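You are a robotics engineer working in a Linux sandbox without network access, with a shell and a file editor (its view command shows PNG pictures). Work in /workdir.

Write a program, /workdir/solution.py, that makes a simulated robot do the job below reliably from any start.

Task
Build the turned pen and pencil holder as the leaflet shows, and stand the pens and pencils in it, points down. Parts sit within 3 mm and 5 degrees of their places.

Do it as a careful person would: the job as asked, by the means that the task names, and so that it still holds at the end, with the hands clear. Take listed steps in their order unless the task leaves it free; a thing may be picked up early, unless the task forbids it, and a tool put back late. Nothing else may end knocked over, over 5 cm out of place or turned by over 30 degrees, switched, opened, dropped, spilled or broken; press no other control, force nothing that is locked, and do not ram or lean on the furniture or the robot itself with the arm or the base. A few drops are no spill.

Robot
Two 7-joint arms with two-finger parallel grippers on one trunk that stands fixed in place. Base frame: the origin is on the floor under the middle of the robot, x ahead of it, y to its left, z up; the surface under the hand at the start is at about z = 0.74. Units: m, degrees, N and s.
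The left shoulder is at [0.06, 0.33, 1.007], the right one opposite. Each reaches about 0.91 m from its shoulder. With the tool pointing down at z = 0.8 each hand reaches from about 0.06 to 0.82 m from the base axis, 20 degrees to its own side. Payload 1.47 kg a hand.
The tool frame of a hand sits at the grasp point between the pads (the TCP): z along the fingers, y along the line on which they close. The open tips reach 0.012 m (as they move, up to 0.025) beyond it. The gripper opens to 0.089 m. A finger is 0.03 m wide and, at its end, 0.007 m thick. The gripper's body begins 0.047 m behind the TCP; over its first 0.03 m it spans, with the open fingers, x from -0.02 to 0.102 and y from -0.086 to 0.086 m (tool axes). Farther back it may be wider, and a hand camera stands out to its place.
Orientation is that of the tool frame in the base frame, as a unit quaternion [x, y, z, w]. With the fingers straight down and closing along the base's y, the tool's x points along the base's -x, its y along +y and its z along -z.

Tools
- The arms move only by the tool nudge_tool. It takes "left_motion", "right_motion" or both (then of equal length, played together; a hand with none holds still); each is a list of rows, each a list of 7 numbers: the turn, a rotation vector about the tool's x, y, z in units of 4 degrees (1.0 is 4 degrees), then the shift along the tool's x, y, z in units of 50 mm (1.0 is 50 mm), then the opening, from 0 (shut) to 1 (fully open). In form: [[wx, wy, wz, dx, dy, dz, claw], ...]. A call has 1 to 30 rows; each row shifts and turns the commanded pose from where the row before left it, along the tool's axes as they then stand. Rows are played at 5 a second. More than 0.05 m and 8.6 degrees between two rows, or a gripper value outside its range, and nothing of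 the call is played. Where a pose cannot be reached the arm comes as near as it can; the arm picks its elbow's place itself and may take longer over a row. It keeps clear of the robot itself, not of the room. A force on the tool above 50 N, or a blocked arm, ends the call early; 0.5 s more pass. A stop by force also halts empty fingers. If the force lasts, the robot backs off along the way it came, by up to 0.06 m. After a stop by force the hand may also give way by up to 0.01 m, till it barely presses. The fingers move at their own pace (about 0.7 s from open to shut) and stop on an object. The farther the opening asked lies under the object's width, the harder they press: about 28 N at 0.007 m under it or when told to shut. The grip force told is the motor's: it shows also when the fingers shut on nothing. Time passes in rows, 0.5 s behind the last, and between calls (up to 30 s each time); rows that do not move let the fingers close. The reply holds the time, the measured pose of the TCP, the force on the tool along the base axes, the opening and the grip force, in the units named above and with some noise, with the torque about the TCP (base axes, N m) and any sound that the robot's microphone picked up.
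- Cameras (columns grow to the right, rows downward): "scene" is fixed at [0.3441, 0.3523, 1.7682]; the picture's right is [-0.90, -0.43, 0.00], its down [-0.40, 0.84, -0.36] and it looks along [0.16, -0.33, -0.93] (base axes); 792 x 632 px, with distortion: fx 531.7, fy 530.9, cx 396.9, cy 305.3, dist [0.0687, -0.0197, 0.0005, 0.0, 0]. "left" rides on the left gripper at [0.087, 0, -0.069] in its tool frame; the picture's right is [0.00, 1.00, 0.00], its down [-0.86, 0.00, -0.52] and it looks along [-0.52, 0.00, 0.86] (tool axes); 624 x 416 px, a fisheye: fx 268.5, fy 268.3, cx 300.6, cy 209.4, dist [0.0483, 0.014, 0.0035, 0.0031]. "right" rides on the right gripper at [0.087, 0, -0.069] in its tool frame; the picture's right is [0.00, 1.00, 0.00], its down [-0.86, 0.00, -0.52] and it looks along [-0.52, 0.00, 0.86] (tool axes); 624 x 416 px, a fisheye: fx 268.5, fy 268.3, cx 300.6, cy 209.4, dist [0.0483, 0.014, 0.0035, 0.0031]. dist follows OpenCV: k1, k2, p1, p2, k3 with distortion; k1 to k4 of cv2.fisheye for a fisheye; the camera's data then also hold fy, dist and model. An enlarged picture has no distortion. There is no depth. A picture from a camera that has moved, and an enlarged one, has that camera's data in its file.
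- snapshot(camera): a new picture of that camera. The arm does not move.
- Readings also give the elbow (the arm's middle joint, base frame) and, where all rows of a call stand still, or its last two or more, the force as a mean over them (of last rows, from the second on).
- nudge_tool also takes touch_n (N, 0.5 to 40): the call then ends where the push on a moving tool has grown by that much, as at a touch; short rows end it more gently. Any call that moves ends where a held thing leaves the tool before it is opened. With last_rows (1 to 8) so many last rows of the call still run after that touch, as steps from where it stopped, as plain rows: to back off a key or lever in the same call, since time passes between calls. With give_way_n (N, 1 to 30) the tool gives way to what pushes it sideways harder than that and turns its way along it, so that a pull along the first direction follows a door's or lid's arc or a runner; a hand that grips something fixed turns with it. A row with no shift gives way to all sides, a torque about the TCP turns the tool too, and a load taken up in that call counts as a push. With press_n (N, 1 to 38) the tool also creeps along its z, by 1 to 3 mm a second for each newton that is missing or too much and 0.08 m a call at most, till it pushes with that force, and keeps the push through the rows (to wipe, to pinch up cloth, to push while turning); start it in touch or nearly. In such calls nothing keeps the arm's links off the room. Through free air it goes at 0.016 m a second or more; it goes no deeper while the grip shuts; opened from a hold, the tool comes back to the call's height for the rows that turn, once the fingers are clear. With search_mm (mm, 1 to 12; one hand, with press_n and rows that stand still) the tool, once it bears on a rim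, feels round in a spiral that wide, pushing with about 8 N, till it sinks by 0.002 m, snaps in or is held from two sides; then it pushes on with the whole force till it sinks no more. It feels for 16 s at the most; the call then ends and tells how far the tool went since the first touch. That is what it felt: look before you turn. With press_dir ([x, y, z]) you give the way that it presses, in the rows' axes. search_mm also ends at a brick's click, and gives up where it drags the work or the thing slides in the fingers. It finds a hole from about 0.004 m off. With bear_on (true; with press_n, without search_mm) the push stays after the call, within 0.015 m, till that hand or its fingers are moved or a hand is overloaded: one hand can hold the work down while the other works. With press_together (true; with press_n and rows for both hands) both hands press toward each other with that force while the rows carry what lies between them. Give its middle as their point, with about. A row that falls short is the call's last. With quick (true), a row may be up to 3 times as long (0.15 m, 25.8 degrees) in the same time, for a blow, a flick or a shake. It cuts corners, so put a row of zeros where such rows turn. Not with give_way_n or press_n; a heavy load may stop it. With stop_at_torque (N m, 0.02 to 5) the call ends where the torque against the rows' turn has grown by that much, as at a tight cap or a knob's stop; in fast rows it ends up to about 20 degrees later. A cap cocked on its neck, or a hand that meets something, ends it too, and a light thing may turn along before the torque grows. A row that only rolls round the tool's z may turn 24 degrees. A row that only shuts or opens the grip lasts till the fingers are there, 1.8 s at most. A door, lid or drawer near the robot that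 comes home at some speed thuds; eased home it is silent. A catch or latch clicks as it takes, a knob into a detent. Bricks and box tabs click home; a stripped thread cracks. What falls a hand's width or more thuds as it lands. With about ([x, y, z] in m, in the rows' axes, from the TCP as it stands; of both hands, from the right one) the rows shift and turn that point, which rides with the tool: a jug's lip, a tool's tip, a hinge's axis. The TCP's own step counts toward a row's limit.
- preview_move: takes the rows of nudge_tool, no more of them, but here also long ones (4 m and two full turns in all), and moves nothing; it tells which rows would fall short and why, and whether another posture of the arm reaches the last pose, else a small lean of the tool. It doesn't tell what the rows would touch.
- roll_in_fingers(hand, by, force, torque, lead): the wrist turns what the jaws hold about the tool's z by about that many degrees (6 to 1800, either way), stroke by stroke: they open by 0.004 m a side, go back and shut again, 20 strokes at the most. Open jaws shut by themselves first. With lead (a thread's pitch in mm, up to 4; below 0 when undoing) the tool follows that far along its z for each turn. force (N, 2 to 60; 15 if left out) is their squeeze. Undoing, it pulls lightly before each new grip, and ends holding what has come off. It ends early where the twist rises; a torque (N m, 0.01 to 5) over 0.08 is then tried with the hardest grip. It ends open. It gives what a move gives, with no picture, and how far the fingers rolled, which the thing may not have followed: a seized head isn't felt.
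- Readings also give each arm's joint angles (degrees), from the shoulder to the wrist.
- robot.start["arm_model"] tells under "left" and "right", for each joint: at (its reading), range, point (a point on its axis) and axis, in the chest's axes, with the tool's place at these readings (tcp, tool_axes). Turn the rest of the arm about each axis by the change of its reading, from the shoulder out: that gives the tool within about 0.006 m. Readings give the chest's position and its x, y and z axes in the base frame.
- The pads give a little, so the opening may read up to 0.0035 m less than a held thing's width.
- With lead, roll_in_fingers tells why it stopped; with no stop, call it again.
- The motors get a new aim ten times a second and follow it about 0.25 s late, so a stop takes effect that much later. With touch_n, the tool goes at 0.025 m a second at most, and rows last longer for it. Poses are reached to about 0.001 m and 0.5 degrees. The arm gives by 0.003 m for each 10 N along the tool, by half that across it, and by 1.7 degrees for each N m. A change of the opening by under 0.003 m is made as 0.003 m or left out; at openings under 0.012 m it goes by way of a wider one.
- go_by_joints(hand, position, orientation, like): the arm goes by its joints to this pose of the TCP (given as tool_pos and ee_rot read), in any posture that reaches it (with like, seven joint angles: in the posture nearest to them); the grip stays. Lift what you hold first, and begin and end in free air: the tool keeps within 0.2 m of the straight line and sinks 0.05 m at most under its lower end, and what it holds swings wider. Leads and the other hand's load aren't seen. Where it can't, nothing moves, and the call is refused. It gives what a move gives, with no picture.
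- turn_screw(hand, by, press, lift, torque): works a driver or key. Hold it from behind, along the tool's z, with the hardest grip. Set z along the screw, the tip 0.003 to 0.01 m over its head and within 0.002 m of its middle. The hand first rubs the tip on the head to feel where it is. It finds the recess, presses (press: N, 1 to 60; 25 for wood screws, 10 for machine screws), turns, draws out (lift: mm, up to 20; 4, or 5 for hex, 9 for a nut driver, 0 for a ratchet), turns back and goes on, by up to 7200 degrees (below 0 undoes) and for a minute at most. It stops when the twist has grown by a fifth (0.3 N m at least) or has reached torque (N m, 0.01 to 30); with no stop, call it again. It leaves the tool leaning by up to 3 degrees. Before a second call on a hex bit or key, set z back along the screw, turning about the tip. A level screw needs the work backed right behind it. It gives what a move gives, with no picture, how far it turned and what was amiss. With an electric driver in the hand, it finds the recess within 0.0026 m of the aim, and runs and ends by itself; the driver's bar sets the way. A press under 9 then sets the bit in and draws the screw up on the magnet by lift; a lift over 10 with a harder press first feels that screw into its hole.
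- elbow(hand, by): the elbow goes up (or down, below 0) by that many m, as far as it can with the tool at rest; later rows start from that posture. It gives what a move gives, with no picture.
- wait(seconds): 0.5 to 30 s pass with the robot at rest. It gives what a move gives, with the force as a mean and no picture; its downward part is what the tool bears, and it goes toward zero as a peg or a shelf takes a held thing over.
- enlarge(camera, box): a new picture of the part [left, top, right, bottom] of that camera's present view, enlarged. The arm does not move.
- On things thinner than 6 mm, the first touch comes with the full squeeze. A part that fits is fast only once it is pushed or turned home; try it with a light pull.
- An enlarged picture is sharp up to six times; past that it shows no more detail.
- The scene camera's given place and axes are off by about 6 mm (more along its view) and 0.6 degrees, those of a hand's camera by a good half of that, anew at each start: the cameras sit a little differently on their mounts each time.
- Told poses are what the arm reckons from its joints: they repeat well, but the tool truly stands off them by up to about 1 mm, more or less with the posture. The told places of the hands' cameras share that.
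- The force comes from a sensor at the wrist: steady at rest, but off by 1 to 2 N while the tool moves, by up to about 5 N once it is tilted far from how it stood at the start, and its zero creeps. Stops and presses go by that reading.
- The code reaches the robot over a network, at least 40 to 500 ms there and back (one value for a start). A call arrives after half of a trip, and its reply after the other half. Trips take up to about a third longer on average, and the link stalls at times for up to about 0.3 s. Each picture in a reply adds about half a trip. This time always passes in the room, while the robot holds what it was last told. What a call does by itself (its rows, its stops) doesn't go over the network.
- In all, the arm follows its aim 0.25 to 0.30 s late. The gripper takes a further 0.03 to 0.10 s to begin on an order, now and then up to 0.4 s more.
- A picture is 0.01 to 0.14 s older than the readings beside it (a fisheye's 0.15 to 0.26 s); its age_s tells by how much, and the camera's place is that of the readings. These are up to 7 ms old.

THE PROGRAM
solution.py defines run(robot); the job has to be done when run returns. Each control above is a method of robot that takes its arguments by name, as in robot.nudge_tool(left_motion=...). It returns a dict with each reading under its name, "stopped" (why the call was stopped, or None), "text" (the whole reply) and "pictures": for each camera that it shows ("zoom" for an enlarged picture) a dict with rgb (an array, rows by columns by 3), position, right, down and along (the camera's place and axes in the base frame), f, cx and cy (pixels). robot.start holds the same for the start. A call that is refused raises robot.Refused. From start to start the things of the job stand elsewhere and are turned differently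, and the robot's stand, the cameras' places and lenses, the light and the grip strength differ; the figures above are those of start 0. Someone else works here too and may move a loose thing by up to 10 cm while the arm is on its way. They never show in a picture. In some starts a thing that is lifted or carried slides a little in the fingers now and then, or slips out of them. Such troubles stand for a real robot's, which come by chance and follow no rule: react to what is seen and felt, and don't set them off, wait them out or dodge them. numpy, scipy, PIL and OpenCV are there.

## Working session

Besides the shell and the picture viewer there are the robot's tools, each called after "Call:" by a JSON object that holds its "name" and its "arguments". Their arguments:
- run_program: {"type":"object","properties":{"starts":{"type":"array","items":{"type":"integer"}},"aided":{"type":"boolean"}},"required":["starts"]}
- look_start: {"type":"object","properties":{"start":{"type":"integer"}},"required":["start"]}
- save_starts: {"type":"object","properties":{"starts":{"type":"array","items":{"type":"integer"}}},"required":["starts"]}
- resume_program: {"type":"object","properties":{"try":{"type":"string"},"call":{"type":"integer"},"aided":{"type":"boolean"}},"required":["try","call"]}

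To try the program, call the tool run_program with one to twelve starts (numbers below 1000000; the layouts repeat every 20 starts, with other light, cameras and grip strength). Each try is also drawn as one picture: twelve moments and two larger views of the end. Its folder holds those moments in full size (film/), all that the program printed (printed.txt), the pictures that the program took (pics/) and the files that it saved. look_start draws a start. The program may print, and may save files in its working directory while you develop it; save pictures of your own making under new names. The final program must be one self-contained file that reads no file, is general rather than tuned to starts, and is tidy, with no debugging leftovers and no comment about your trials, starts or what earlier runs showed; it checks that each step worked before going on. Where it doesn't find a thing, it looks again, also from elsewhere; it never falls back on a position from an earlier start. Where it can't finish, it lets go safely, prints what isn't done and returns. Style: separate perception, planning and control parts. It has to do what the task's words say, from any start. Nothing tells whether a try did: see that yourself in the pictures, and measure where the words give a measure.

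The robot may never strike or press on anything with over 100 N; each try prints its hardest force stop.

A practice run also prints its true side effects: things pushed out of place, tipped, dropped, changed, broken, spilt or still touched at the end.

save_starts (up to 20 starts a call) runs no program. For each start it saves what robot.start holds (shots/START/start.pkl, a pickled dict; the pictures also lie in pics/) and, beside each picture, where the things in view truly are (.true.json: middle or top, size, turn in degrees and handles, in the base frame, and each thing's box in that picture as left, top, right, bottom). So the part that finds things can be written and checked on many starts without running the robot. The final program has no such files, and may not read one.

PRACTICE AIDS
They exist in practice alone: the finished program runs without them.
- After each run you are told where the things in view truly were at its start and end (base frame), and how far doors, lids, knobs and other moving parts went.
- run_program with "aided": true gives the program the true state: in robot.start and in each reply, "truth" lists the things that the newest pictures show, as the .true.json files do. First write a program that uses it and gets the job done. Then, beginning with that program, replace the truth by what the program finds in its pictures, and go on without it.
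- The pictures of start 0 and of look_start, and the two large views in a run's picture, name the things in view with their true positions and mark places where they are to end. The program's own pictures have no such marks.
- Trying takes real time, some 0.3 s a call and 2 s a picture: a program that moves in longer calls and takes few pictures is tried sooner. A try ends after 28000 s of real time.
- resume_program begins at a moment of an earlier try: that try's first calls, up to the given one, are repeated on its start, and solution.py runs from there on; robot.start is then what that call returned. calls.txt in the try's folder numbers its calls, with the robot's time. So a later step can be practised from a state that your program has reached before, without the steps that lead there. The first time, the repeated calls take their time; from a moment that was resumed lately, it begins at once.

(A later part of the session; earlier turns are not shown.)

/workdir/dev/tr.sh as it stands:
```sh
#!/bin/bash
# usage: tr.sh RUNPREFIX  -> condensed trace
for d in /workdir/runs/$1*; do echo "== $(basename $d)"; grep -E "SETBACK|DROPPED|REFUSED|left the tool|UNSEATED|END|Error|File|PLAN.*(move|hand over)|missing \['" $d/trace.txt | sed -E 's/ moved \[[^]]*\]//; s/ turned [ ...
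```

Call:
{"name": "run_program", "arguments": {"starts": [41,44,46,48,50,51,52,53,54,55,56,57], "aided": true}}

```text
start 41: the program ran to its end; ended at 792 s after 591 calls; force stops 0; side effects: none; picture: runs/018_start41/film.png
truly, at the start (base frame, m): desk base middle [0.578, 0.05, 0.75], turned -88.0 degrees; cup foot middle [0.501, 0.24, 0.76], turned -5.0 degrees; walnut band middle [0.729, 0.324, 0.748], turned -76.0 degrees; tall maple ring middle [0.616, 0.212, 0.757], turned 103.0 degrees; red band middle [0.477, 0.418, 0.748], turned -122.0 degrees; grooved cup rim middle [0.724, 0.071, 0.751], turned 142.0 degrees; drilled top middle [0.457, -0.18, 0.76], turned -113.0 degrees; paper clip dish middle [0.407, 0.106, 0.752], turned -132.0 degrees; turned pen middle [0.563, -0.251, 0.819], turned 119.0 degrees; green pencil middle [0.596, -0.231, 0.826], turned 119.0 degrees; turned pen middle [0.631, -0.212, 0.819], turned 119.0 degrees; green pencil middle [0.666, -0.191, 0.826], turned 119.0 degrees; turned pen middle [0.702, -0.174, 0.819], turned 119.0 degrees; green pencil middle [0.736, -0.154, 0.826], turned 119.0 degrees; star knob middle [0.515, -0.415, 0.752], turned 90.0 degrees; drying block middle [0.65, -0.202, 0.765], turned -61.0 degrees
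truly, at the end (base frame, m): desk base middle [0.578, 0.05, 0.75], turned -88.0 degrees; cup foot middle [0.578, 0.088, 0.773], turned -23.0 degrees; walnut band middle [0.578, 0.088, 0.797], turned -94.0 degrees; tall maple ring middle [0.579, 0.088, 0.817], turned 85.0 degrees; red band middle [0.58, 0.089, 0.838], turned -162.0 degrees; grooved cup rim middle [0.581, 0.089, 0.852], turned 132.0 degrees; drilled top middle [0.581, 0.089, 0.869], turned -86.0 degrees; paper clip dish middle [0.581, -0.002, 0.767], turned -140.0 degrees; turned pen middle [0.562, 0.098, 0.842], turned 148.0 degrees; green pencil middle [0.58, 0.11, 0.85], turned 146.0 degrees; turned pen middle [0.598, 0.1, 0.842], turned 128.0 degrees; green pencil middle [0.564, 0.077, 0.85], turned 147.0 degrees; turned pen middle [0.582, 0.067, 0.842], turned 138.0 degrees; green pencil middle [0.6, 0.079, 0.85], turned 138.0 degrees; star knob middle [0.515, -0.415, 0.752], turned 90.0 degrees; steel collar middle [0.515, -0.505, 0.745], turned 90.0 degrees
Setback: the drilled top isn't where it was expected.
The holder is built and the pens and pencils stand in it.

start 44: the program ran to its end; ended at 991 s after 670 calls; force stops 0; side effects: none; picture: runs/018_start44/film.png
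truly, at the start (base frame, m): desk base middle [0.649, -0.137, 0.75], turned -11.0 degrees; cup foot middle [0.384, 0.15, 0.76], turned 114.0 degrees; walnut band middle [0.658, 0.15, 0.748], turned -74.0 degrees; tall maple ring middle [0.508, 0.127, 0.757], turned 159.0 degrees; red band middle [0.589, 0.278, 0.748], turned -104.0 degrees; grooved cup rim middle [0.588, 0.0, 0.751], turned 74.0 degrees; drilled top middle [0.438, -0.056, 0.76], turned 24.0 degrees; paper clip dish middle [0.403, -0.208, 0.752], turned 41.0 degrees; turned pen middle [0.624, -0.295, 0.819], turned 69.0 degrees; green pencil middle [0.661, -0.307, 0.826], turned 69.0 degrees; turned pen middle [0.698, -0.322, 0.819], turned 69.0 degrees; green pencil middle [0.736, -0.334, 0.826], turned 69.0 degrees; turned pen middle [0.773, -0.35, 0.819], turned 69.0 degrees; green pencil middle [0.81, -0.364, 0.826], turned 69.0 degrees; star knob middle [0.515, -0.515, 0.752], turned 90.0 degrees; steel collar middle [0.515, -0.605, 0.745], turned 90.0 degrees
truly, at the end (base frame, m): desk base middle [0.649, -0.137, 0.75], turned -11.0 degrees; cup foot middle [0.612, -0.13, 0.773], turned 74.0 degrees; walnut band middle [0.613, -0.13, 0.797], turned -85.0 degrees; tall maple ring middle [0.613, -0.13, 0.817], turned 129.0 degrees; red band middle [0.614, -0.13, 0.838], turned -115.0 degrees; grooved cup rim middle [0.614, -0.131, 0.852], turned 60.0 degrees; drilled top middle [0.615, -0.131, 0.869], turned -10.0 degrees; paper clip dish middle [0.7, -0.147, 0.767], turned 18.0 degrees; turned pen middle [0.601, -0.147, 0.842], turned 88.0 degrees; green pencil middle [0.594, -0.127, 0.85], turned 92.0 degrees; turned pen middle [0.635, -0.135, 0.842], turned 90.0 degrees; green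 pencil middle [0.622, -0.151, 0.85], turned 72.0 degrees; turned pen middle [0.607, -0.111, 0.842], turned 82.0 degrees; green pencil middle [0.628, -0.114, 0.85], turned 76.0 degrees; star knob middle [0.515, -0.515, 0.752], turned 90.0 degrees; steel collar middle [0.515, -0.605, 0.745], turned 90.0 degrees
Setback: the grooved cup rim isn't where it was expected.
Setback: the grooved cup rim has slipped out of the fingers.
The holder is built and the pens and pencils stand in it.

start 46: the program ran to its end; ended at 1922 s after 1197 calls; force stops 0; side effects: none; picture: runs/018_start46/film.png
truly, at the start (base frame, m): desk base middle [0.663, 0.146, 0.75], turned -7.0 degrees; cup foot middle [0.538, 0.31, 0.76], turned 44.0 degrees; walnut band middle [0.725, 0.489, 0.748], turned -151.0 degrees; tall maple ring middle [0.468, 0.141, 0.757], turned -80.0 degrees; red band middle [0.539, 0.45, 0.748], turned -54.0 degrees; grooved cup rim middle [0.695, 0.308, 0.751], turned 160.0 degrees; drilled top middle [0.694, -0.062, 0.76], turned 37.0 degrees; paper clip dish middle [0.381, 0.026, 0.752], turned -26.0 degrees; turned pen middle [0.485, -0.178, 0.819], turned 88.0 degrees; green pencil middle [0.524, -0.178, 0.826], turned 88.0 degrees; turned pen middle [0.564, -0.18, 0.819], turned 88.0 degrees; green pencil middle [0.604, -0.179, 0.826], turned 88.0 degrees; turned pen middle [0.644, -0.182, 0.819], turned 88.0 degrees; green pencil middle [0.684, -0.183, 0.826], turned 88.0 degrees; drying block middle [0.585, -0.18, 0.765], turned -92.0 degrees; star knob middle [0.515, -0.365, 0.752], turned 90.0 degrees
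truly, at the end (base frame, m): desk base middle [0.664, 0.146, 0.75], turned -7.0 degrees; cup foot middle [0.626, 0.151, 0.773], turned 27.0 degrees; walnut band middle [0.627, 0.151, 0.797], turned -178.0 degrees; tall maple ring middle [0.628, 0.151, 0.817], turned -85.0 degrees; red band middle [0.627, 0.151, 0.838], turned -79.0 degrees; grooved cup rim middle [0.627, 0.151, 0.852], turned 149.0 degrees; drilled top middle [0.627, 0.151, 0.869], turned 116.0 degrees; paper clip dish middle [0.716, 0.141, 0.767], turned 37.0 degrees; turned pen middle [0.615, 0.133, 0.842], turned 116.0 degrees; green pencil middle [0.606, 0.152, 0.85], turned 117.0 degrees; turned pen middle [0.648, 0.149, 0.842], turned 105.0 degrees; green pencil middle [0.637, 0.132, 0.85], turned 61.0 degrees; turned pen middle [0.618, 0.17, 0.842], turned 126.0 degrees; green pencil middle [0.639, 0.168, 0.85], turned 27.0 degrees; steel collar middle [0.515, -0.455, 0.745], turned 90.0 degrees; star knob middle [0.515, -0.365, 0.752], turned 90.0 degrees
Setback: the drilled top has slipped out of the fingers.
Setback: the pencil doesn't go home.
Setback: the right hand was held up when lowering.
Setback: the fingers missed the pencil.
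Setback: the pencil isn't where it was expected.
Setback: the pencil can't be set down as it is held.
Setback: the fingers missed the pencil.
Setback: the pencil doesn't go home.
The holder is built and the pens and pencils stand in it.

start 48: the program ran to its end; ended at 910 s after 571 calls; force stops 0; side effects: none; picture: runs/018_start48/film.png
truly, at the start (base frame, m): desk base middle [0.598, -0.142, 0.75], turned -85.0 degrees; cup foot middle [0.446, -0.095, 0.76], turned 171.0 degrees; walnut band middle [0.608, 0.194, 0.748], turned 27.0 degrees; tall maple ring middle [0.489, 0.041, 0.757], turned -84.0 degrees; red band middle [0.406, 0.164, 0.748], turned -81.0 degrees; grooved cup rim middle [0.725, -0.102, 0.751], turned 11.0 degrees; drilled top middle [0.457, -0.275, 0.76], turned 135.0 degrees; paper clip dish middle [0.737, -0.235, 0.752], turned -93.0 degrees; turned pen middle [0.619, -0.417, 0.819], turned 111.0 degrees; green pencil middle [0.655, -0.403, 0.826], turned 111.0 degrees; turned pen middle [0.692, -0.389, 0.819], turned 111.0 degrees; green pencil middle [0.729, -0.373, 0.826], turned 111.0 degrees; turned pen middle [0.767, -0.361, 0.819], turned 111.0 degrees; green pencil middle [0.804, -0.346, 0.826], turned 111.0 degrees; star knob middle [0.515, -0.565, 0.752], turned 90.0 degrees; drying block middle [0.712, -0.381, 0.765], turned -69.0 degrees
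truly, at the end (base frame, m): desk base middle [0.598, -0.142, 0.75], turned -85.0 degrees; cup foot middle [0.594, -0.104, 0.773], turned -174.0 degrees; walnut band middle [0.594, -0.104, 0.797], turned 3.0 degrees; tall maple ring middle [0.594, -0.104, 0.817], turned -97.0 degrees; red band middle [0.595, -0.104, 0.838], turned -114.0 degrees; grooved cup rim middle [0.595, -0.104, 0.852], turned 10.0 degrees; drilled top middle [0.596, -0.103, 0.869], turned 159.0 degrees; paper clip dish middle [0.602, -0.194, 0.767], turned -58.0 degrees; turned pen middle [0.599, -0.124, 0.842], turned 141.0 degrees; green pencil middle [0.579, -0.117, 0.85], turned 152.0 degrees; turned pen middle [0.576, -0.096, 0.842], turned 139.0 degrees; green pencil middle [0.615, -0.111, 0.85], turned 124.0 degrees; turned pen middle [0.612, -0.09, 0.842], turned 128.0 degrees; green pencil middle [0.593, -0.083, 0.85], turned 134.0 degrees; star knob middle [0.515, -0.565, 0.752], turned 90.0 degrees; steel collar middle [0.515, -0.655, 0.745], turned 90.0 degrees
The holder is built and the pens and pencils stand in it.

start 50: the program ran to its end; ended at 1554 s after 984 calls; force stops 0; side effects: none; picture: runs/018_start50/film.png
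truly, at the start (base frame, m): desk base middle [0.561, -0.06, 0.75], turned -89.0 degrees; cup foot middle [0.397, -0.016, 0.76], turned -73.0 degrees; walnut band middle [0.696, 0.35, 0.748], turned -90.0 degrees; tall maple ring middle [0.666, 0.165, 0.757], turned 32.0 degrees; red band middle [0.536, 0.186, 0.748], turned 76.0 degrees; grooved cup rim middle [0.719, -0.095, 0.751], turned -162.0 degrees; drilled top middle [0.686, -0.24, 0.76], turned -149.0 degrees; paper clip dish middle [0.679, 0.017, 0.752], turned 149.0 degrees; turned pen middle [0.522, -0.342, 0.819], turned 87.0 degrees; green pencil middle [0.56, -0.342, 0.826], turned 87.0 degrees; turned pen middle [0.6, -0.344, 0.819], turned 87.0 degrees; green pencil middle [0.641, -0.344, 0.826], turned 87.0 degrees; turned pen middle [0.68, -0.348, 0.819], turned 87.0 degrees; green pencil middle [0.72, -0.349, 0.826], turned 87.0 degrees; drying block middle [0.622, -0.345, 0.765], turned -93.0 degrees; star knob middle [0.515, -0.515, 0.752], turned 90.0 degrees
truly, at the end (base frame, m): desk base middle [0.561, -0.059, 0.75], turned -89.0 degrees; cup foot middle [0.561, -0.021, 0.773], turned -67.0 degrees; walnut band middle [0.562, -0.021, 0.797], turned -129.0 degrees; tall maple ring middle [0.562, -0.021, 0.817], turned 13.0 degrees; red band middle [0.563, -0.02, 0.838], turned 57.0 degrees; grooved cup rim middle [0.564, -0.02, 0.852], turned -146.0 degrees; drilled top middle [0.565, -0.02, 0.869], turned -80.0 degrees; paper clip dish middle [0.562, -0.112, 0.767], turned 154.0 degrees; turned pen middle [0.567, -0.041, 0.842], turned 114.0 degrees; green pencil middle [0.548, -0.033, 0.85], turned 114.0 degrees; turned pen middle [0.58, -0.007, 0.842], turned 114.0 degrees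; green pencil middle [0.561, 0.001, 0.85], turned 118.0 degrees; turned pen middle [0.544, -0.013, 0.842], turned 114.0 degrees; green pencil middle [0.585, -0.027, 0.85], turned 113.0 degrees; star knob middle [0.515, -0.515, 0.752], turned 90.0 degrees; steel collar middle [0.515, -0.605, 0.745], turned 90.0 degrees
Setback: the red band can't be set down as it is held.
Setback: the red band can't be set down as it is held.
Setback: the red band can't be set down as it is held.
Setback: the red band can't be set down as it is held.
Setback: the red band can't be set down as it is held.
Setback: the red band can't be set down as it is held.
Setback: the red band can't be set down as it is held.
Setback: the red band can't be set down as it is held.
The holder is built and the pens and pencils stand in it.

start 51: the program ran to its end; ended at 794 s after 644 calls; force stops 0; side effects: none; picture: runs/018_start51/film.png
truly, at the start (base frame, m): desk base middle [0.534, 0.088, 0.75], turned 176.0 degrees; cup foot middle [0.522, 0.251, 0.76], turned 89.0 degrees; walnut band middle [0.572, 0.483, 0.748], turned -162.0 degrees; tall maple ring middle [0.697, 0.283, 0.757], turned 66.0 degrees; red band middle [0.323, 0.307, 0.748], turned -152.0 degrees; grooved cup rim middle [0.73, 0.094, 0.751], turned 111.0 degrees; drilled top middle [0.316, -0.073, 0.76], turned 56.0 degrees; paper clip dish middle [0.732, -0.038, 0.752], turned 44.0 degrees; turned pen middle [0.549, -0.197, 0.819], turned 86.0 degrees; green pencil middle [0.587, -0.199, 0.826], turned 86.0 degrees; turned pen middle [0.627, -0.202, 0.819], turned 86.0 degrees; green pencil middle [0.668, -0.204, 0.826], turned 86.0 degrees; turned pen middle [0.707, -0.208, 0.819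], turned 86.0 degrees; green pencil middle [0.747, -0.211, 0.826], turned 86.0 degrees; star knob middle [0.515, -0.365, 0.752], turned 90.0 degrees; drying block middle [0.649, -0.204, 0.765], turned -94.0 degrees
truly, at the end (base frame, m): desk base middle [0.535, 0.089, 0.75], turned 176.0 degrees; cup foot middle [0.573, 0.086, 0.773], turned 77.0 degrees; walnut band middle [0.574, 0.086, 0.797], turned 139.0 degrees; tall maple ring middle [0.574, 0.087, 0.817], turned 41.0 degrees; red band middle [0.575, 0.087, 0.838], turned 173.0 degrees; grooved cup rim middle [0.575, 0.087, 0.852], turned 106.0 degrees; drilled top middle [0.575, 0.087, 0.869], turned 60.0 degrees; paper clip dish middle [0.483, 0.092, 0.767], turned 60.0 degrees; turned pen middle [0.553, 0.088, 0.842], turned 115.0 degrees; green pencil middle [0.564, 0.069, 0.85], turned 116.0 degrees; turned pen middle [0.585, 0.105, 0.842], turned 119.0 degrees; green pencil middle [0.596, 0.087, 0.85], turned 126.0 degrees; turned pen middle [0.585, 0.068, 0.842], turned 96.0 degrees; green pencil middle [0.565, 0.106, 0.85], turned 145.0 degrees; steel collar middle [0.515, -0.455, 0.745], turned 90.0 degrees; star knob middle [0.515, -0.365, 0.752], turned 90.0 degrees
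Setback: the cup foot isn't where it was expected.
The holder is built and the pens and pencils stand in it.

start 52: the program ran to its end; ended at 798 s after 617 calls; force stops 0; side effects: none; picture: runs/018_start52/film.png
truly, at the start (base frame, m): desk base middle [0.489, 0.002, 0.75], turned -8.0 degrees; cup foot middle [0.409, 0.22, 0.76], turned -13.0 degrees; walnut band middle [0.628, 0.337, 0.748], turned 74.0 degrees; tall maple ring middle [0.524, 0.145, 0.757], turned 97.0 degrees; red band middle [0.479, 0.396, 0.748], turned -88.0 degrees; grooved cup rim middle [0.666, 0.173, 0.751], turned 1.0 degrees; drilled top middle [0.69, -0.093, 0.76], turned -173.0 degrees; paper clip dish middle [0.404, -0.158, 0.752], turned -128.0 degrees; turned pen middle [0.528, -0.266, 0.819], turned 94.0 degrees; green pencil middle [0.566, -0.262, 0.826], turned 94.0 degrees; turned pen middle [0.606, -0.259, 0.819], turned 94.0 degrees; green pencil middle [0.646, -0.254, 0.826], turned 94.0 degrees; turned pen middle [0.686, -0.253, 0.819], turned 94.0 degrees; green pencil middle [0.726, -0.249, 0.826], turned 94.0 degrees; star knob middle [0.515, -0.415, 0.752], turned 90.0 degrees; drying block middle [0.627, -0.257, 0.765], turned -86.0 degrees
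truly, at the end (base frame, m): desk base middle [0.489, 0.002, 0.75], turned -8.0 degrees; cup foot middle [0.452, 0.008, 0.773], turned -31.0 degrees; walnut band middle [0.453, 0.008, 0.797], turned 36.0 degrees; tall maple ring middle [0.453, 0.008, 0.817], turned 78.0 degrees; red band middle [0.453, 0.008, 0.838], turned -137.0 degrees; grooved cup rim middle [0.454, 0.008, 0.852], turned -26.0 degrees; drilled top middle [0.453, 0.008, 0.869], turned -123.0 degrees; paper clip dish middle [0.541, -0.005, 0.767], turned -86.0 degrees; turned pen middle [0.442, -0.01, 0.842], turned 120.0 degrees; green pencil middle [0.463, -0.011, 0.85], turned 97.0 degrees; turned pen middle [0.474, 0.006, 0.842], turned 116.0 degrees; green pencil middle [0.465, 0.026, 0.85], turned 98.0 degrees; turned pen middle [0.444, 0.027, 0.842], turned 101.0 degrees; green pencil middle [0.432, 0.009, 0.85], turned 102.0 degrees; star knob middle [0.515, -0.415, 0.752], turned 90.0 degrees; steel collar middle [0.515, -0.505, 0.745], turned 90.0 degrees
The holder is built and the pens and pencils stand in it.

start 53: the program ran to its end; ended at 888 s after 608 calls; force stops 0; side effects: none; picture: runs/018_start53/film.png
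truly, at the start (base frame, m): desk base middle [0.576, 0.07, 0.75], turned -51.0 degrees; cup foot middle [0.561, 0.249, 0.76], turned 148.0 degrees; walnut band middle [0.739, 0.418, 0.748], turned 77.0 degrees; tall maple ring middle [0.678, 0.267, 0.757], turned 86.0 degrees; red band middle [0.603, 0.489, 0.748], turned 104.0 degrees; grooved cup rim middle [0.768, 0.154, 0.751], turned -75.0 degrees; drilled top middle [0.678, -0.274, 0.76], turned 70.0 degrees; paper clip dish middle [0.797, -0.078, 0.752], turned 82.0 degrees; turned pen middle [0.49, -0.105, 0.819], turned 85.0 degrees; green pencil middle [0.529, -0.108, 0.826], turned 85.0 degrees; turned pen middle [0.569, -0.111, 0.819], turned 85.0 degrees; green pencil middle [0.609, -0.113, 0.826], turned 85.0 degrees; turned pen middle [0.649, -0.118, 0.819], turned 85.0 degrees; green pencil middle [0.688, -0.121, 0.826], turned 85.0 degrees; drying block middle [0.59, -0.113, 0.765], turned -95.0 degrees; star knob middle [0.565, -0.415, 0.752], turned 90.0 degrees
truly, at the end (base frame, m): desk base middle [0.576, 0.07, 0.75], turned -51.0 degrees; cup foot middle [0.552, 0.099, 0.773], turned 118.0 degrees; walnut band middle [0.552, 0.099, 0.797], turned 47.0 degrees; tall maple ring middle [0.553, 0.098, 0.817], turned 67.0 degrees; red band middle [0.553, 0.098, 0.838], turned 67.0 degrees; grooved cup rim middle [0.553, 0.098, 0.852], turned -81.0 degrees; drilled top middle [0.553, 0.098, 0.869], turned 81.0 degrees; paper clip dish middle [0.609, 0.03, 0.767], turned 141.0 degrees; turned pen middle [0.533, 0.091, 0.842], turned 86.0 degrees; green pencil middle [0.549, 0.077, 0.85], turned 90.0 degrees; turned pen middle [0.557, 0.119, 0.842], turned 109.0 degrees; green pencil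 middle [0.536, 0.111, 0.85], turned 112.0 degrees; turned pen middle [0.569, 0.084, 0.842], turned 99.0 degrees; green pencil middle [0.572, 0.105, 0.85], turned 93.0 degrees; star knob middle [0.565, -0.415, 0.752], turned 90.0 degrees; steel collar middle [0.565, -0.505, 0.745], turned 90.0 degrees
The holder is built and the pens and pencils stand in it.

start 54: the program ran to its end; ended at 1888 s after 1098 calls; force stops 0; side effects: none; picture: runs/018_start54/film.png
truly, at the start (base frame, m): desk base middle [0.62, 0.15, 0.75], turned -90.0 degrees; cup foot middle [0.598, 0.37, 0.76], turned 178.0 degrees; walnut band middle [0.747, 0.547, 0.748], turned 36.0 degrees; tall maple ring middle [0.449, 0.174, 0.757], turned -143.0 degrees; red band middle [0.37, 0.335, 0.748], turned 98.0 degrees; grooved cup rim middle [0.727, 0.315, 0.751], turned 152.0 degrees; drilled top middle [0.764, 0.025, 0.76], turned 155.0 degrees; paper clip dish middle [0.889, -0.079, 0.752], turned 57.0 degrees; turned pen middle [0.565, -0.172, 0.819], turned 110.0 degrees; green pencil middle [0.601, -0.157, 0.826], turned 110.0 degrees; turned pen middle [0.638, -0.144, 0.819], turned 110.0 degrees; green pencil middle [0.676, -0.128, 0.826], turned 110.0 degrees; turned pen middle [0.714, -0.116, 0.819], turned 110.0 degrees; green pencil middle [0.751, -0.102, 0.826], turned 110.0 degrees; star knob middle [0.565, -0.315, 0.752], turned 90.0 degrees; drying block middle [0.658, -0.136, 0.765], turned -70.0 degrees
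truly, at the end (base frame, m): desk base middle [0.62, 0.15, 0.75], turned -90.0 degrees; cup foot middle [0.621, 0.189, 0.773], turned 163.0 degrees; walnut band middle [0.621, 0.189, 0.797], turned 5.0 degrees; tall maple ring middle [0.621, 0.189, 0.817], turned -154.0 degrees; red band middle [0.621, 0.189, 0.838], turned 69.0 degrees; grooved cup rim middle [0.621, 0.189, 0.852], turned 143.0 degrees; drilled top middle [0.62, 0.189, 0.869], turned 152.0 degrees; paper clip dish middle [0.889, -0.079, 0.752], turned 57.0 degrees; turned pen middle [0.621, 0.168, 0.842], turned 129.0 degrees; green pencil middle [0.602, 0.178, 0.85], turned 115.0 degrees; turned pen middle [0.602, 0.199, 0.842], turned 132.0 degrees; green pencil middle [0.639, 0.179, 0.85], turned 150.0 degrees; turned pen middle [0.638, 0.2, 0.842], turned 122.0 degrees; green pencil middle [0.62, 0.21, 0.85], turned 135.0 degrees; steel collar middle [0.565, -0.405, 0.745], turned 90.0 degrees; star knob middle [0.565, -0.315, 0.752], turned 90.0 degrees
Setback: the pencil can't be set down as it is held.
Setback: the pencil can't be set down as it is held.
Setback: the pencil can't be set down as it is held.
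Setback: the pencil can't be set down as it is held.
Setback: the pencil can't be set down as it is held.
Setback: the pencil can't be set down as it is held.
Setback: the pencil can't be set down as it is held.
Setback: the pencil can't be set down as it is held.
Setback: the pencil can't be set down as it is held.
Setback: the pencil can't be set down as it is held.
Not in place: paper clip dish.

start 55: the program ran to its end; ended at 811 s after 617 calls; force stops 0; side effects: none; picture: runs/018_start55/film.png
truly, at the start (base frame, m): desk base middle [0.606, -0.019, 0.75], turned -87.0 degrees; cup foot middle [0.509, 0.151, 0.76], turned -81.0 degrees; walnut band middle [0.62, 0.426, 0.748], turned -33.0 degrees; tall maple ring middle [0.672, 0.195, 0.757], turned -10.0 degrees; red band middle [0.377, 0.273, 0.748], turned -75.0 degrees; grooved cup rim middle [0.43, -0.059, 0.751], turned 114.0 degrees; drilled top middle [0.731, -0.142, 0.76], turned 168.0 degrees; paper clip dish middle [0.737, -0.014, 0.752], turned -170.0 degrees; turned pen middle [0.526, -0.292, 0.819], turned 99.0 degrees; green pencil middle [0.564, -0.285, 0.826], turned 99.0 degrees; turned pen middle [0.604, -0.279, 0.819], turned 99.0 degrees; green pencil middle [0.644, -0.271, 0.826], turned 99.0 degrees; turned pen middle [0.683, -0.266, 0.819], turned 99.0 degrees; green pencil middle [0.722, -0.259, 0.826], turned 99.0 degrees; star knob middle [0.515, -0.465, 0.752], turned 90.0 degrees; drying block middle [0.625, -0.275, 0.765], turned -81.0 degrees
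truly, at the end (base frame, m): desk base middle [0.606, -0.019, 0.75], turned -87.0 degrees; cup foot middle [0.605, 0.019, 0.773], turned -98.0 degrees; walnut band middle [0.605, 0.02, 0.797], turned -71.0 degrees; tall maple ring middle [0.605, 0.021, 0.817], turned -22.0 degrees; red band middle [0.605, 0.021, 0.838], turned -106.0 degrees; grooved cup rim middle [0.605, 0.021, 0.852], turned 113.0 degrees; drilled top middle [0.605, 0.021, 0.869], turned 150.0 degrees; paper clip dish middle [0.609, -0.071, 0.767], turned -158.0 degrees; turned pen middle [0.606, 0.0, 0.842], turned 134.0 degrees; green pencil middle [0.587, 0.011, 0.85], turned 118.0 degrees; turned pen middle [0.587, 0.031, 0.842], turned 118.0 degrees; green pencil middle [0.624, 0.011, 0.85], turned 105.0 degrees; turned pen middle [0.623, 0.032, 0.842], turned 107.0 degrees; green pencil middle [0.605, 0.042, 0.85], turned 139.0 degrees; star knob middle [0.515, -0.465, 0.752], turned 90.0 degrees; steel collar middle [0.515, -0.555, 0.745], turned 90.0 degrees
Setback: the tall maple ring isn't where it was expected.
The holder is built and the pens and pencils stand in it.

start 56: the program ran to its end; ended at 951 s after 608 calls; force stops 0; side effects: none; picture: runs/018_start56/film.png
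truly, at the start (base frame, m): desk base middle [0.6, 0.114, 0.75], turned -10.0 degrees; cup foot middle [0.508, 0.286, 0.76], turned -130.0 degrees; walnut band middle [0.677, 0.451, 0.748], turned -170.0 degrees; tall maple ring middle [0.692, 0.287, 0.757], turned 165.0 degrees; red band middle [0.428, 0.414, 0.748], turned -90.0 degrees; grooved cup rim middle [0.777, 0.065, 0.751], turned 163.0 degrees; drilled top middle [0.758, -0.074, 0.76], turned -103.0 degrees; paper clip dish middle [0.761, -0.21, 0.752], turned 51.0 degrees; turned pen middle [0.455, -0.179, 0.819], turned 82.0 degrees; green pencil middle [0.494, -0.183, 0.826], turned 82.0 degrees; turned pen middle [0.534, -0.189, 0.819], turned 82.0 degrees; green pencil middle [0.574, -0.193, 0.826], turned 82.0 degrees; turned pen middle [0.613, -0.201, 0.819], turned 82.0 degrees; green pencil middle [0.652, -0.206, 0.826], turned 82.0 degrees; drying block middle [0.555, -0.192, 0.765], turned -98.0 degrees; star knob middle [0.565, -0.365, 0.752], turned 90.0 degrees
truly, at the end (base frame, m): desk base middle [0.6, 0.114, 0.75], turned -10.0 degrees; cup foot middle [0.563, 0.121, 0.773], turned -140.0 degrees; walnut band middle [0.564, 0.121, 0.797], turned 159.0 degrees; tall maple ring middle [0.564, 0.121, 0.817], turned 143.0 degrees; red band middle [0.565, 0.122, 0.838], turned -122.0 degrees; grooved cup rim middle [0.565, 0.122, 0.852], turned 160.0 degrees; drilled top middle [0.565, 0.122, 0.869], turned -132.0 degrees; paper clip dish middle [0.651, 0.105, 0.767], turned 111.0 degrees; turned pen middle [0.559, 0.142, 0.842], turned 119.0 degrees; green pencil middle [0.572, 0.102, 0.85], turned 103.0 degrees; turned pen middle [0.55, 0.105, 0.842], turned 113.0 degrees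; green pencil middle [0.579, 0.137, 0.85], turned 95.0 degrees; turned pen middle [0.585, 0.117, 0.842], turned 85.0 degrees; green pencil middle [0.544, 0.126, 0.85], turned 95.0 degrees; steel collar middle [0.565, -0.455, 0.745], turned 90.0 degrees; star knob middle [0.565, -0.365, 0.752], turned 90.0 degrees
The holder is built and the pens and pencils stand in it.

start 57: the program ran to its end; ended at 812 s after 603 calls; force stops 0; side effects: none; picture: runs/018_start57/film.png
truly, at the start (base frame, m): desk base middle [0.421, -0.099, 0.75], turned 166.0 degrees; cup foot middle [0.454, 0.126, 0.76], turned -134.0 degrees; walnut band middle [0.554, 0.363, 0.748], turned 42.0 degrees; tall maple ring middle [0.684, 0.203, 0.757], turned 92.0 degrees; red band middle [0.428, 0.384, 0.748], turned -90.0 degrees; grooved cup rim middle [0.647, 0.039, 0.751], turned -171.0 degrees; drilled top middle [0.708, -0.133, 0.76], turned -85.0 degrees; paper clip dish middle [0.418, -0.243, 0.752], turned -118.0 degrees; turned pen middle [0.542, -0.231, 0.819], turned 88.0 degrees; green pencil middle [0.58, -0.231, 0.826], turned 88.0 degrees; turned pen middle [0.62, -0.233, 0.819], turned 88.0 degrees; green pencil middle [0.661, -0.233, 0.826], turned 88.0 degrees; turned pen middle [0.7, -0.236, 0.819], turned 88.0 degrees; green pencil middle [0.74, -0.237, 0.826], turned 88.0 degrees; drying block middle [0.642, -0.233, 0.765], turned -92.0 degrees; star knob middle [0.515, -0.465, 0.752], turned 90.0 degrees
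truly, at the end (base frame, m): desk base middle [0.421, -0.099, 0.75], turned 166.0 degrees; cup foot middle [0.458, -0.109, 0.773], turned -159.0 degrees; walnut band middle [0.458, -0.109, 0.797], turned -1.0 degrees; tall maple ring middle [0.458, -0.109, 0.817], turned 61.0 degrees; red band middle [0.459, -0.109, 0.838], turned -140.0 degrees; grooved cup rim middle [0.459, -0.11, 0.852], turned 179.0 degrees; drilled top middle [0.459, -0.109, 0.869], turned -66.0 degrees; paper clip dish middle [0.37, -0.087, 0.767], turned -102.0 degrees; turned pen middle [0.473, -0.092, 0.842], turned 107.0 degrees; green pencil middle [0.48, -0.112, 0.85], turned 119.0 degrees; turned pen middle [0.468, -0.129, 0.842], turned 96.0 degrees; green pencil middle [0.45, -0.09, 0.85], turned 125.0 degrees; turned pen middle [0.438, -0.107, 0.842], turned 107.0 degrees; green pencil middle [0.447, -0.127, 0.85], turned 108.0 degrees; star knob middle [0.515, -0.465, 0.752], turned 90.0 degrees; steel collar middle [0.515, -0.555, 0.745], turned 90.0 degrees
The holder is built and the pens and pencils stand in it.
```

```bash
cd /workdir; dev/tr.sh 018 190 | grep -v "can't be set down" | head -90
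```

```text
== 018_start41
#209 SETBACK the drilled top isn't where it was expected
END cup  1.3/23 waln 1.3/47 tall 2.3/67 red  3.5/88 groo 4.4/102 dril 4.4/119 y2 pape 1.2/17 t92/2 g100/1 t92/3 g100/2 t92/3 g100/3
== 018_start44
#196 SETBACK the grooved cup rim isn't where it was expected
  #234 SLIP
#234 SETBACK the grooved cup rim has slipped out of the fingers
END cup  0.4/23 waln 1.3/47 tall 1.3/67 red  2.3/88 groo 2.6/102 dril 3.5/119 y1 pape 0.1/17 t92/1 g100/2 t92/1 g100/1 t92/2 g100/0
== 018_start46
  #240 SLIP
#240 SETBACK the drilled top has slipped out of the fingers
#584 SETBACK the pencil doesn't go home
#617 UNSEATED pencil [-32.78, -320.51, 22.61] 89.65
#648 SETBACK the right hand was held up when lowering
#684 UNSEATED pencil [-21.92, -315.82, 27.65] 92.49
#697 SETBACK the fingers missed the pencil
#714 UNSEATED pencil [-159.83, -339.26, 20.12] 95.5
#716 UNSEATED pencil [52.74, -317.3, 24.93] 89.63
#716 PLAN pencil hand over [0.555, -0.199, 0.782] lean 95 cost 8.7 right tilt 12 az 5 t=1134
#726 SETBACK the pencil isn't where it was expected
#748 UNSEATED pencil [-32.21, -320.63, 22.25] 89.18
#756 STOCK 4 views, missing ['pencil'] 24s
#779 UNSEATED pencil [-127.49, -339.35, 32.73] 90.41
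#781 UNSEATED pencil [-30.42, -320.06, 32.66] 91.71
#781 PLAN pencil move [0.588, -0.199, 0.802] lean 90 cost 11.93 right tilt 1 az 6 t=1230
#826 STOCK 4 views, missing ['pencil'] 22s
#849 UNSEATED pencil [-31.55, -319.59, 32.91] 92.49
#856 STOCK 8 views, missing ['pencil'] 27s
#856 PLAN pencil hand over [0.526, -0.195, 0.799] lean 92 cost 2.07 right tilt 3 az 5 t=1346
#871 SETBACK the fingers missed the pencil
#899 UNSEATED pencil [-126.86, -330.94, 17.67] 86.49
#906 STOCK 4 views, missing ['pencil'] 32s
#931 UNSEATED pencil [-192.86, -333.07, 26.8] 91.71
#933 UNSEATED pencil [50.45, -315.16, 23.94] 90.06
#933 PLAN pencil hand over [0.523, -0.191, 0.794] lean 92 cost 4.46 right tilt 22 az 7 t=1472
#1002 SETBACK the pencil doesn't go home
#1028 UNSEATED pencil [50.8, -316.59, 22.86] 89.55
#1033 UNSEATED pencil [164.89, 6.54, -6.2] 89.75
#1033 PLAN pencil hand over [0.608, -0.191, 0.793] lean 90 cost 5.79 right tilt 20 az 5 t=1627
#1112 PLAN pencil hand over [0.728, 0.172, 0.763] lean 90 cost 4.44 left tilt 21 az -24 t=1782
END cup  0.5/23 waln 0.8/47 tall 1.8/67 red  0.8/88 groo 0.8/102 dril 0.8/119 y3 pape 1.4/17 t92/2 g100/2 t92/1 g100/1 t92/2 g100/1
== 018_start48
END cup  0.7/23 waln 0.7/47 tall 0.7/67 red  0.3/88 groo 0.3/102 dril 1.7/119 y4 pape 0.6/17 t92/1 g100/0 t92/1 g100/1 t92/1 g100/1
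== 018_start50
#40 UNSEATED cup foot [-165.92, 6.09, -13.39] 0.14
#137 PLAN red band move [0.535, 0.187, 0.752] lean 180 cost 1.98 right tilt 60 az 10 t=211
#184 PLAN red band move [0.536, 0.186, 0.752] lean 180 cost 1.97 left tilt 60 az 30 t=281
#230 PLAN red band move [0.536, 0.187, 0.752] lean 180 cost 7.96 right tilt 60 az 10 t=352
#274 PLAN red band move [0.537, 0.187, 0.752] lean 180 cost 7.96 left tilt 60 az 30 t=424
#320 PLAN red band move [0.538, 0.186, 0.752] lean 180 cost 13.88 right tilt 60 az 10 t=495
#365 PLAN red band move [0.539, 0.187, 0.752] lean 180 cost 13.87 left tilt 60 az 30 t=568
#411 PLAN red band move [0.539, 0.187, 0.752] lean 180 cost 19.85 right tilt 60 az 10 t=641
#456 PLAN red band move [0.539, 0.186, 0.752] lean 180 cost 19.86 left tilt 60 az 30 t=716
#508 STOCK 4 views, missing ['pen'] 27s
END cup  0.7/23 waln 1.7/47 tall 1.7/67 red  2.8/88 groo 3.8/102 dril 4.8/119 y9 pape 1.0/17 t92/4 g100/3 t92/4 g100/1 t92/2 g100/0
== 018_start51
#47 SETBACK the cup foot isn't where it was expected
END cup  0.4/23 waln 1.1/47 tall 1.3/67 red  2.2/88 groo 2.2/102 dril 2.2/119 y4 pape 0.6/17 t92/3 g100/3 t92/3 g100/2 t92/3 g100/2
== 018_start52
END cup  1.0/23 waln 1.8/47 tall 1.8/67 red  1.8/88 groo 2.7/102 dril 1.8/119 y5 pape 0.6/17 t92/1 g100/0 t92/3 g100/0 t92/2 g100/2
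== 018_start53
END cup  0.5/23 waln 0.5/47 tall 1.8/67 red  1.8/88 groo 1.8/102 dril 1.8/119 y12 pape 0.5/17 t92/3 g100/1 t92/3 g100/1 t92/3 g100/1
== 018_start54
#261 PLAN pencil move [0.75, -0.1, 0.826] lean 0 cost 8.87 right tilt 55 az -90 t=397
#333 PLAN pencil move [0.75, -0.1, 0.826] lean 0 cost 10.4 left tilt 55 az 100 t=513
#383 PLAN pencil move [0.75, -0.1, 0.826] lean 0 cost 14.87 right tilt 55 az -90 t=608
#453 PLAN pencil move [0.748, -0.103, 0.826] lean 0 cost 9.21 right tilt 55 az 120 t=726
#499 PLAN pencil move [0.748, -0.1, 0.826] lean 0 cost 13.76 right tilt 55 az 130 t=816
#549 PLAN pencil move [0.748, -0.1, 0.826] lean 0 cost 16.36 left tilt 55 az 100 t=908
#597 PLAN pencil move [0.748, -0.1, 0.826] lean 0 cost 17.21 right tilt 35 az 130 t=1003
#646 PLAN pencil move [0.748, -0.1, 0.826] lean 0 cost 18.4 left tilt 35 az 110 t=1094
#698 PLAN pencil move [0.748, -0.1, 0.826] lean 0 cost 22.31 right tilt 55 az 130 t=1195
#748 PLAN pencil move [0.748, -0.1, 0.826] lean 0 cost 23.92 left tilt 55 az 100 t=1286
END cup  1.4/23 waln 1.4/47 tall 1.4/67 red  1.4/88 groo 1.4/102 dril 1.0/119 y2 pape 322.0/2 t92/1 g100/1 t92/2 g100/1 t92/3 g100/1
== 018_start55
#117 SETBACK the tall maple ring isn't where it was expected
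END cup  1.0/23 waln 1.4/47 tall 2.3/67 red  2.3/88 groo 2.3/102 dril 2.3/119 y-3 pape 0.3/17 t92/2 g100/2 t92/3 g100/2 t92/2 g100/3
== 018_start56
END cup  0.6/23 waln 1.5/47 tall 1.5/67 red  2.8/88 groo 2.8/102 dril 2.8/119 y-2 pape 0.2/17 t92/1 g100/1 t92/3 g100/2 t92/3 g100/3
== 018_start57
END cup  0.8/23 waln 0.8/47 tall 0.8/67 red  1.4/88 groo 2.1/102 dril 1.4/119 y8 pape 0.8/17 t92/3 g100/3 t92/0 g100/1 t92/2 g100/1
```

```bash
cd /workdir; sed -n '/PLAN walnut band/,/PLAN red band/p' runs/018_start50/trace.txt | cut -c1-200
```

```text
#76 PLAN walnut band seat [0.696, 0.351, 0.747] lean 0 cost 0.01 left tilt 20 az 0 t=116
  #80 swing l 2 legs 5.2s top 0.827 to [0.698, 0.349, 0.815] err [0.08, -1.24, 0.48] 0.22  [-2, 32, 0, 107, 1, 21, -3] off 0.28
  #81 refine walnut band q 0.66 n 396 moved [-0.23, -0.69, 0.38] lean 0.0 turned 0.0 TRUTH d=[-0.3, -0.2, -0.4] tilt 0 
  #82 move l 10.1mm err [0.2, 0.55, 0.1] 0.22 F [0.3, 0.0, 0.1]  
  #83 move l 40.1mm err [0.7, 0.05, -0.1] 0.22 F [0.4, -0.1, 0.3]  {'touch_n': 6}
  #84 refine walnut band q 0.69 n 394 moved [0.1, -0.17, -0.03] lean 0.0 turned 0.0 TRUTH d=[-0.2, -0.3, -0.5] tilt 0 
  #86 move l 19.8mm err [0.3, -0.15, 0.0] 0.35 F [0.3, -0.1, -0.3]  
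  #87 locate walnut band q 0.71 n 394 moved [0.07, -0.03, -0.49] lean 0.54 turned 0.54 TRUTH d=[0.2, -0.3, -0.2] tilt 1 
  #93 swing l 5 legs 10.0s top 0.844 to [0.505, 0.024, 0.844] err [0.95, 0.71, -0.39] 0.23  [31, 14, 4, 130, 0, 16, -5] off 1.95
  #94 locate walnut band q 0.75 n 394 moved [0.03, -0.01, -0.04] lean 0.33 turned 0.17 TRUTH d=[0.3, 0.1, -0.6] tilt 0 
  #95 refine cup foot q 0.63 n 404 moved [-0.1, -0.05, 0.02] lean 0.0 turned 0.0 TRUTH d=[-0.2, 0.1, 0.2] tilt 0 
  #96 move l 76.5mm err [0.48, 0.63, -0.16] 0.14 F [0.3, -0.1, 0.0]  
  #97 locate walnut band q 0.74 n 394 moved [0.02, 0.0, -0.02] lean 0.07 turned 0.05 TRUTH d=[0.2, -0.1, -0.4] tilt 0 
  #98 move l 4.9mm err [-0.21, -0.06, -0.04] 0.11 F [0.4, -0.3, 0.1]  
  #99 move l 2.5mm err [-0.32, -0.13, -0.12] 0.07 F [0.6, -0.4, 0.2]  {'in_touch': True}
  #100 move l 2.4mm err [-0.02, -0.03, 0.38] 0.07 F [0.4, -0.2, 0.2]  {'in_touch': True}
  #101 move l 2.9mm err [-0.22, -0.13, -0.22] 0.07 F [0.3, -0.1, 0.1]  {'in_touch': True}
  #102 move l 2.3mm err [0.58, -0.43, 1.98] 0.17 F [-0.5, 0.5, 2.9]  {'in_touch': True}
  #103 move l 0.0mm err [-0.1, 0.0, 0.1] 0.16 F [0.3, 0.0, 0.5]  {'in_touch': True}
  #105 move l 49.9mm err [0.6, 0.3, -0.3] 0.16 F [0.3, -0.3, 0.1]  
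  #106 refine walnut band q 0.69 n 396 moved [0.49, -0.75, -0.17] lean 0.0 turned 0.0 TRUTH d=[0.1, 0.5, -0.4] tilt 0 
#106 SEATED walnut band [0.49, -0.75, -0.17] 0.0
  #107 refine desk base q 0.59 n 254 moved [0.24, -0.11, -0.08] lean 0.0 turned 0.02 TRUTH d=[0.4, 0.2, -0.1] tilt 0 dyaw 0.0 
#107 PLAN tall maple ring seat [0.666, 0.166, 0.757] lean 0 cost 0.02 left tilt 20 az -20 t=164
  #111 swing l 2 legs 5.6s top 0.828 to [0.667, 0.165, 0.827] err [-0.22, -0.17, -0.04] 0.16  [14, 29, 2, 109, 3, 22, -7] off 0.08
  #112 refine tall maple ring q 0.65 n 405 moved [-0.1, -0.35, 0.49] lean 0.0 turned 0.0 TRUTH d=[-0.2, 0.2, 0.3] tilt 0 
  #113 move l 9.5mm err [0.18, 0.08, -0.03] 0.16 F [0.5, -0.3, 0.3]  
  #114 move l 40.0mm err [-0.12, 0.08, 0.07] 0.16 F [0.4, -0.3, 0.4]  {'touch_n': 6}
  #115 refine tall maple ring q 0.67 n 403 moved [0.02, 0.22, -0.36] lean 0.0 turned 0.0 TRUTH d=[-0.2, 0.5, -0.1] tilt 0 
  #117 move l 19.8mm err [-0.62, 0.18, 0.17] 0.19 F [0.4, -0.3, -0.4]  
  #118 locate tall maple ring q 0.67 n 399 moved [0.16, 0.08, -0.04] lean 0.09 turned 0.07 TRUTH d=[-0.8, 0.4, 0.0] tilt 0 
  #123 swing l 4 legs 8.3s top 0.860 to [0.504, 0.025, 0.858] err [0.25, 0.79, 0.37] 0.2  [31, 11, 3, 130, 3, 18, -7] off 1.5
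  #124 locate tall maple ring q 0.68 n 399 moved [0.02, 0.01, 0.01] lean 0.07 turned 0.0 TRUTH d=[-0.2, 0.7, -0.6] tilt 0 
  #125 refine walnut band q 0.59 n 400 moved [-0.37, 0.08, 0.22] lean 0.0 turned 0.0 TRUTH d=[-0.2, 0.5, -0.2] tilt 0 
  #126 move l 75.3mm err [-0.46, 0.25, -0.15] 0.2 F [0.5, -0.4, 0.2]  
  #127 locate tall maple ring q 0.68 n 399 moved [0.05, 0.01, -0.01] lean 0.16 turned 0.09 TRUTH d=[0.1, 0.1, 0.2] tilt 0 
  #128 move l 4.9mm err [0.33, 0.06, -0.42] 0.32 F [0.5, -0.4, -0.2]  
  #129 move l 2.3mm err [0.1, -0.06, 0.45] 0.19 F [0.7, -0.5, -0.2]  {'in_touch': True}
  #130 move l 2.9mm err [0.4, -0.06, 0.05] 0.19 F [0.4, -0.4, -0.2]  {'in_touch': True}
  #131 move l 2.6mm err [0.3, -0.16, 0.35] 0.19 F [0.6, -0.2, 0.0]  {'in_touch': True}
  #132 move l 2.9mm err [0.3, -0.26, 2.25] 0.23 F [1.1, -1.0, 2.9]  {'in_touch': True}
  #133 move l 0.0mm err [-0.1, 0.0, 0.0] 0.0 F [0.5, -0.3, 0.6]  {'in_touch': True}
  #135 move l 50.0mm err [0.0, 0.0, 0.1] 0.0 F [0.4, -0.2, 0.2]  
  #136 refine tall maple ring q 0.71 n 405 moved [0.51, -0.25, -0.19] lean 0.0 turned 0.0 TRUTH d=[0.1, -0.3, 0.1] tilt 0 
#136 SEATED tall maple ring [0.51, -0.25, -0.19] 0.0
  #137 refine desk base q 0.58 n 244 moved [-0.01, 0.03, -0.29] lean 0.0 turned 0.01 TRUTH d=[0.1, 0.3, -0.1] tilt 0 dyaw 0.0 
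#137 PLAN red band move [0.535, 0.187, 0.752] lean 180 cost 1.98 right tilt 60 az 10 t=211
```

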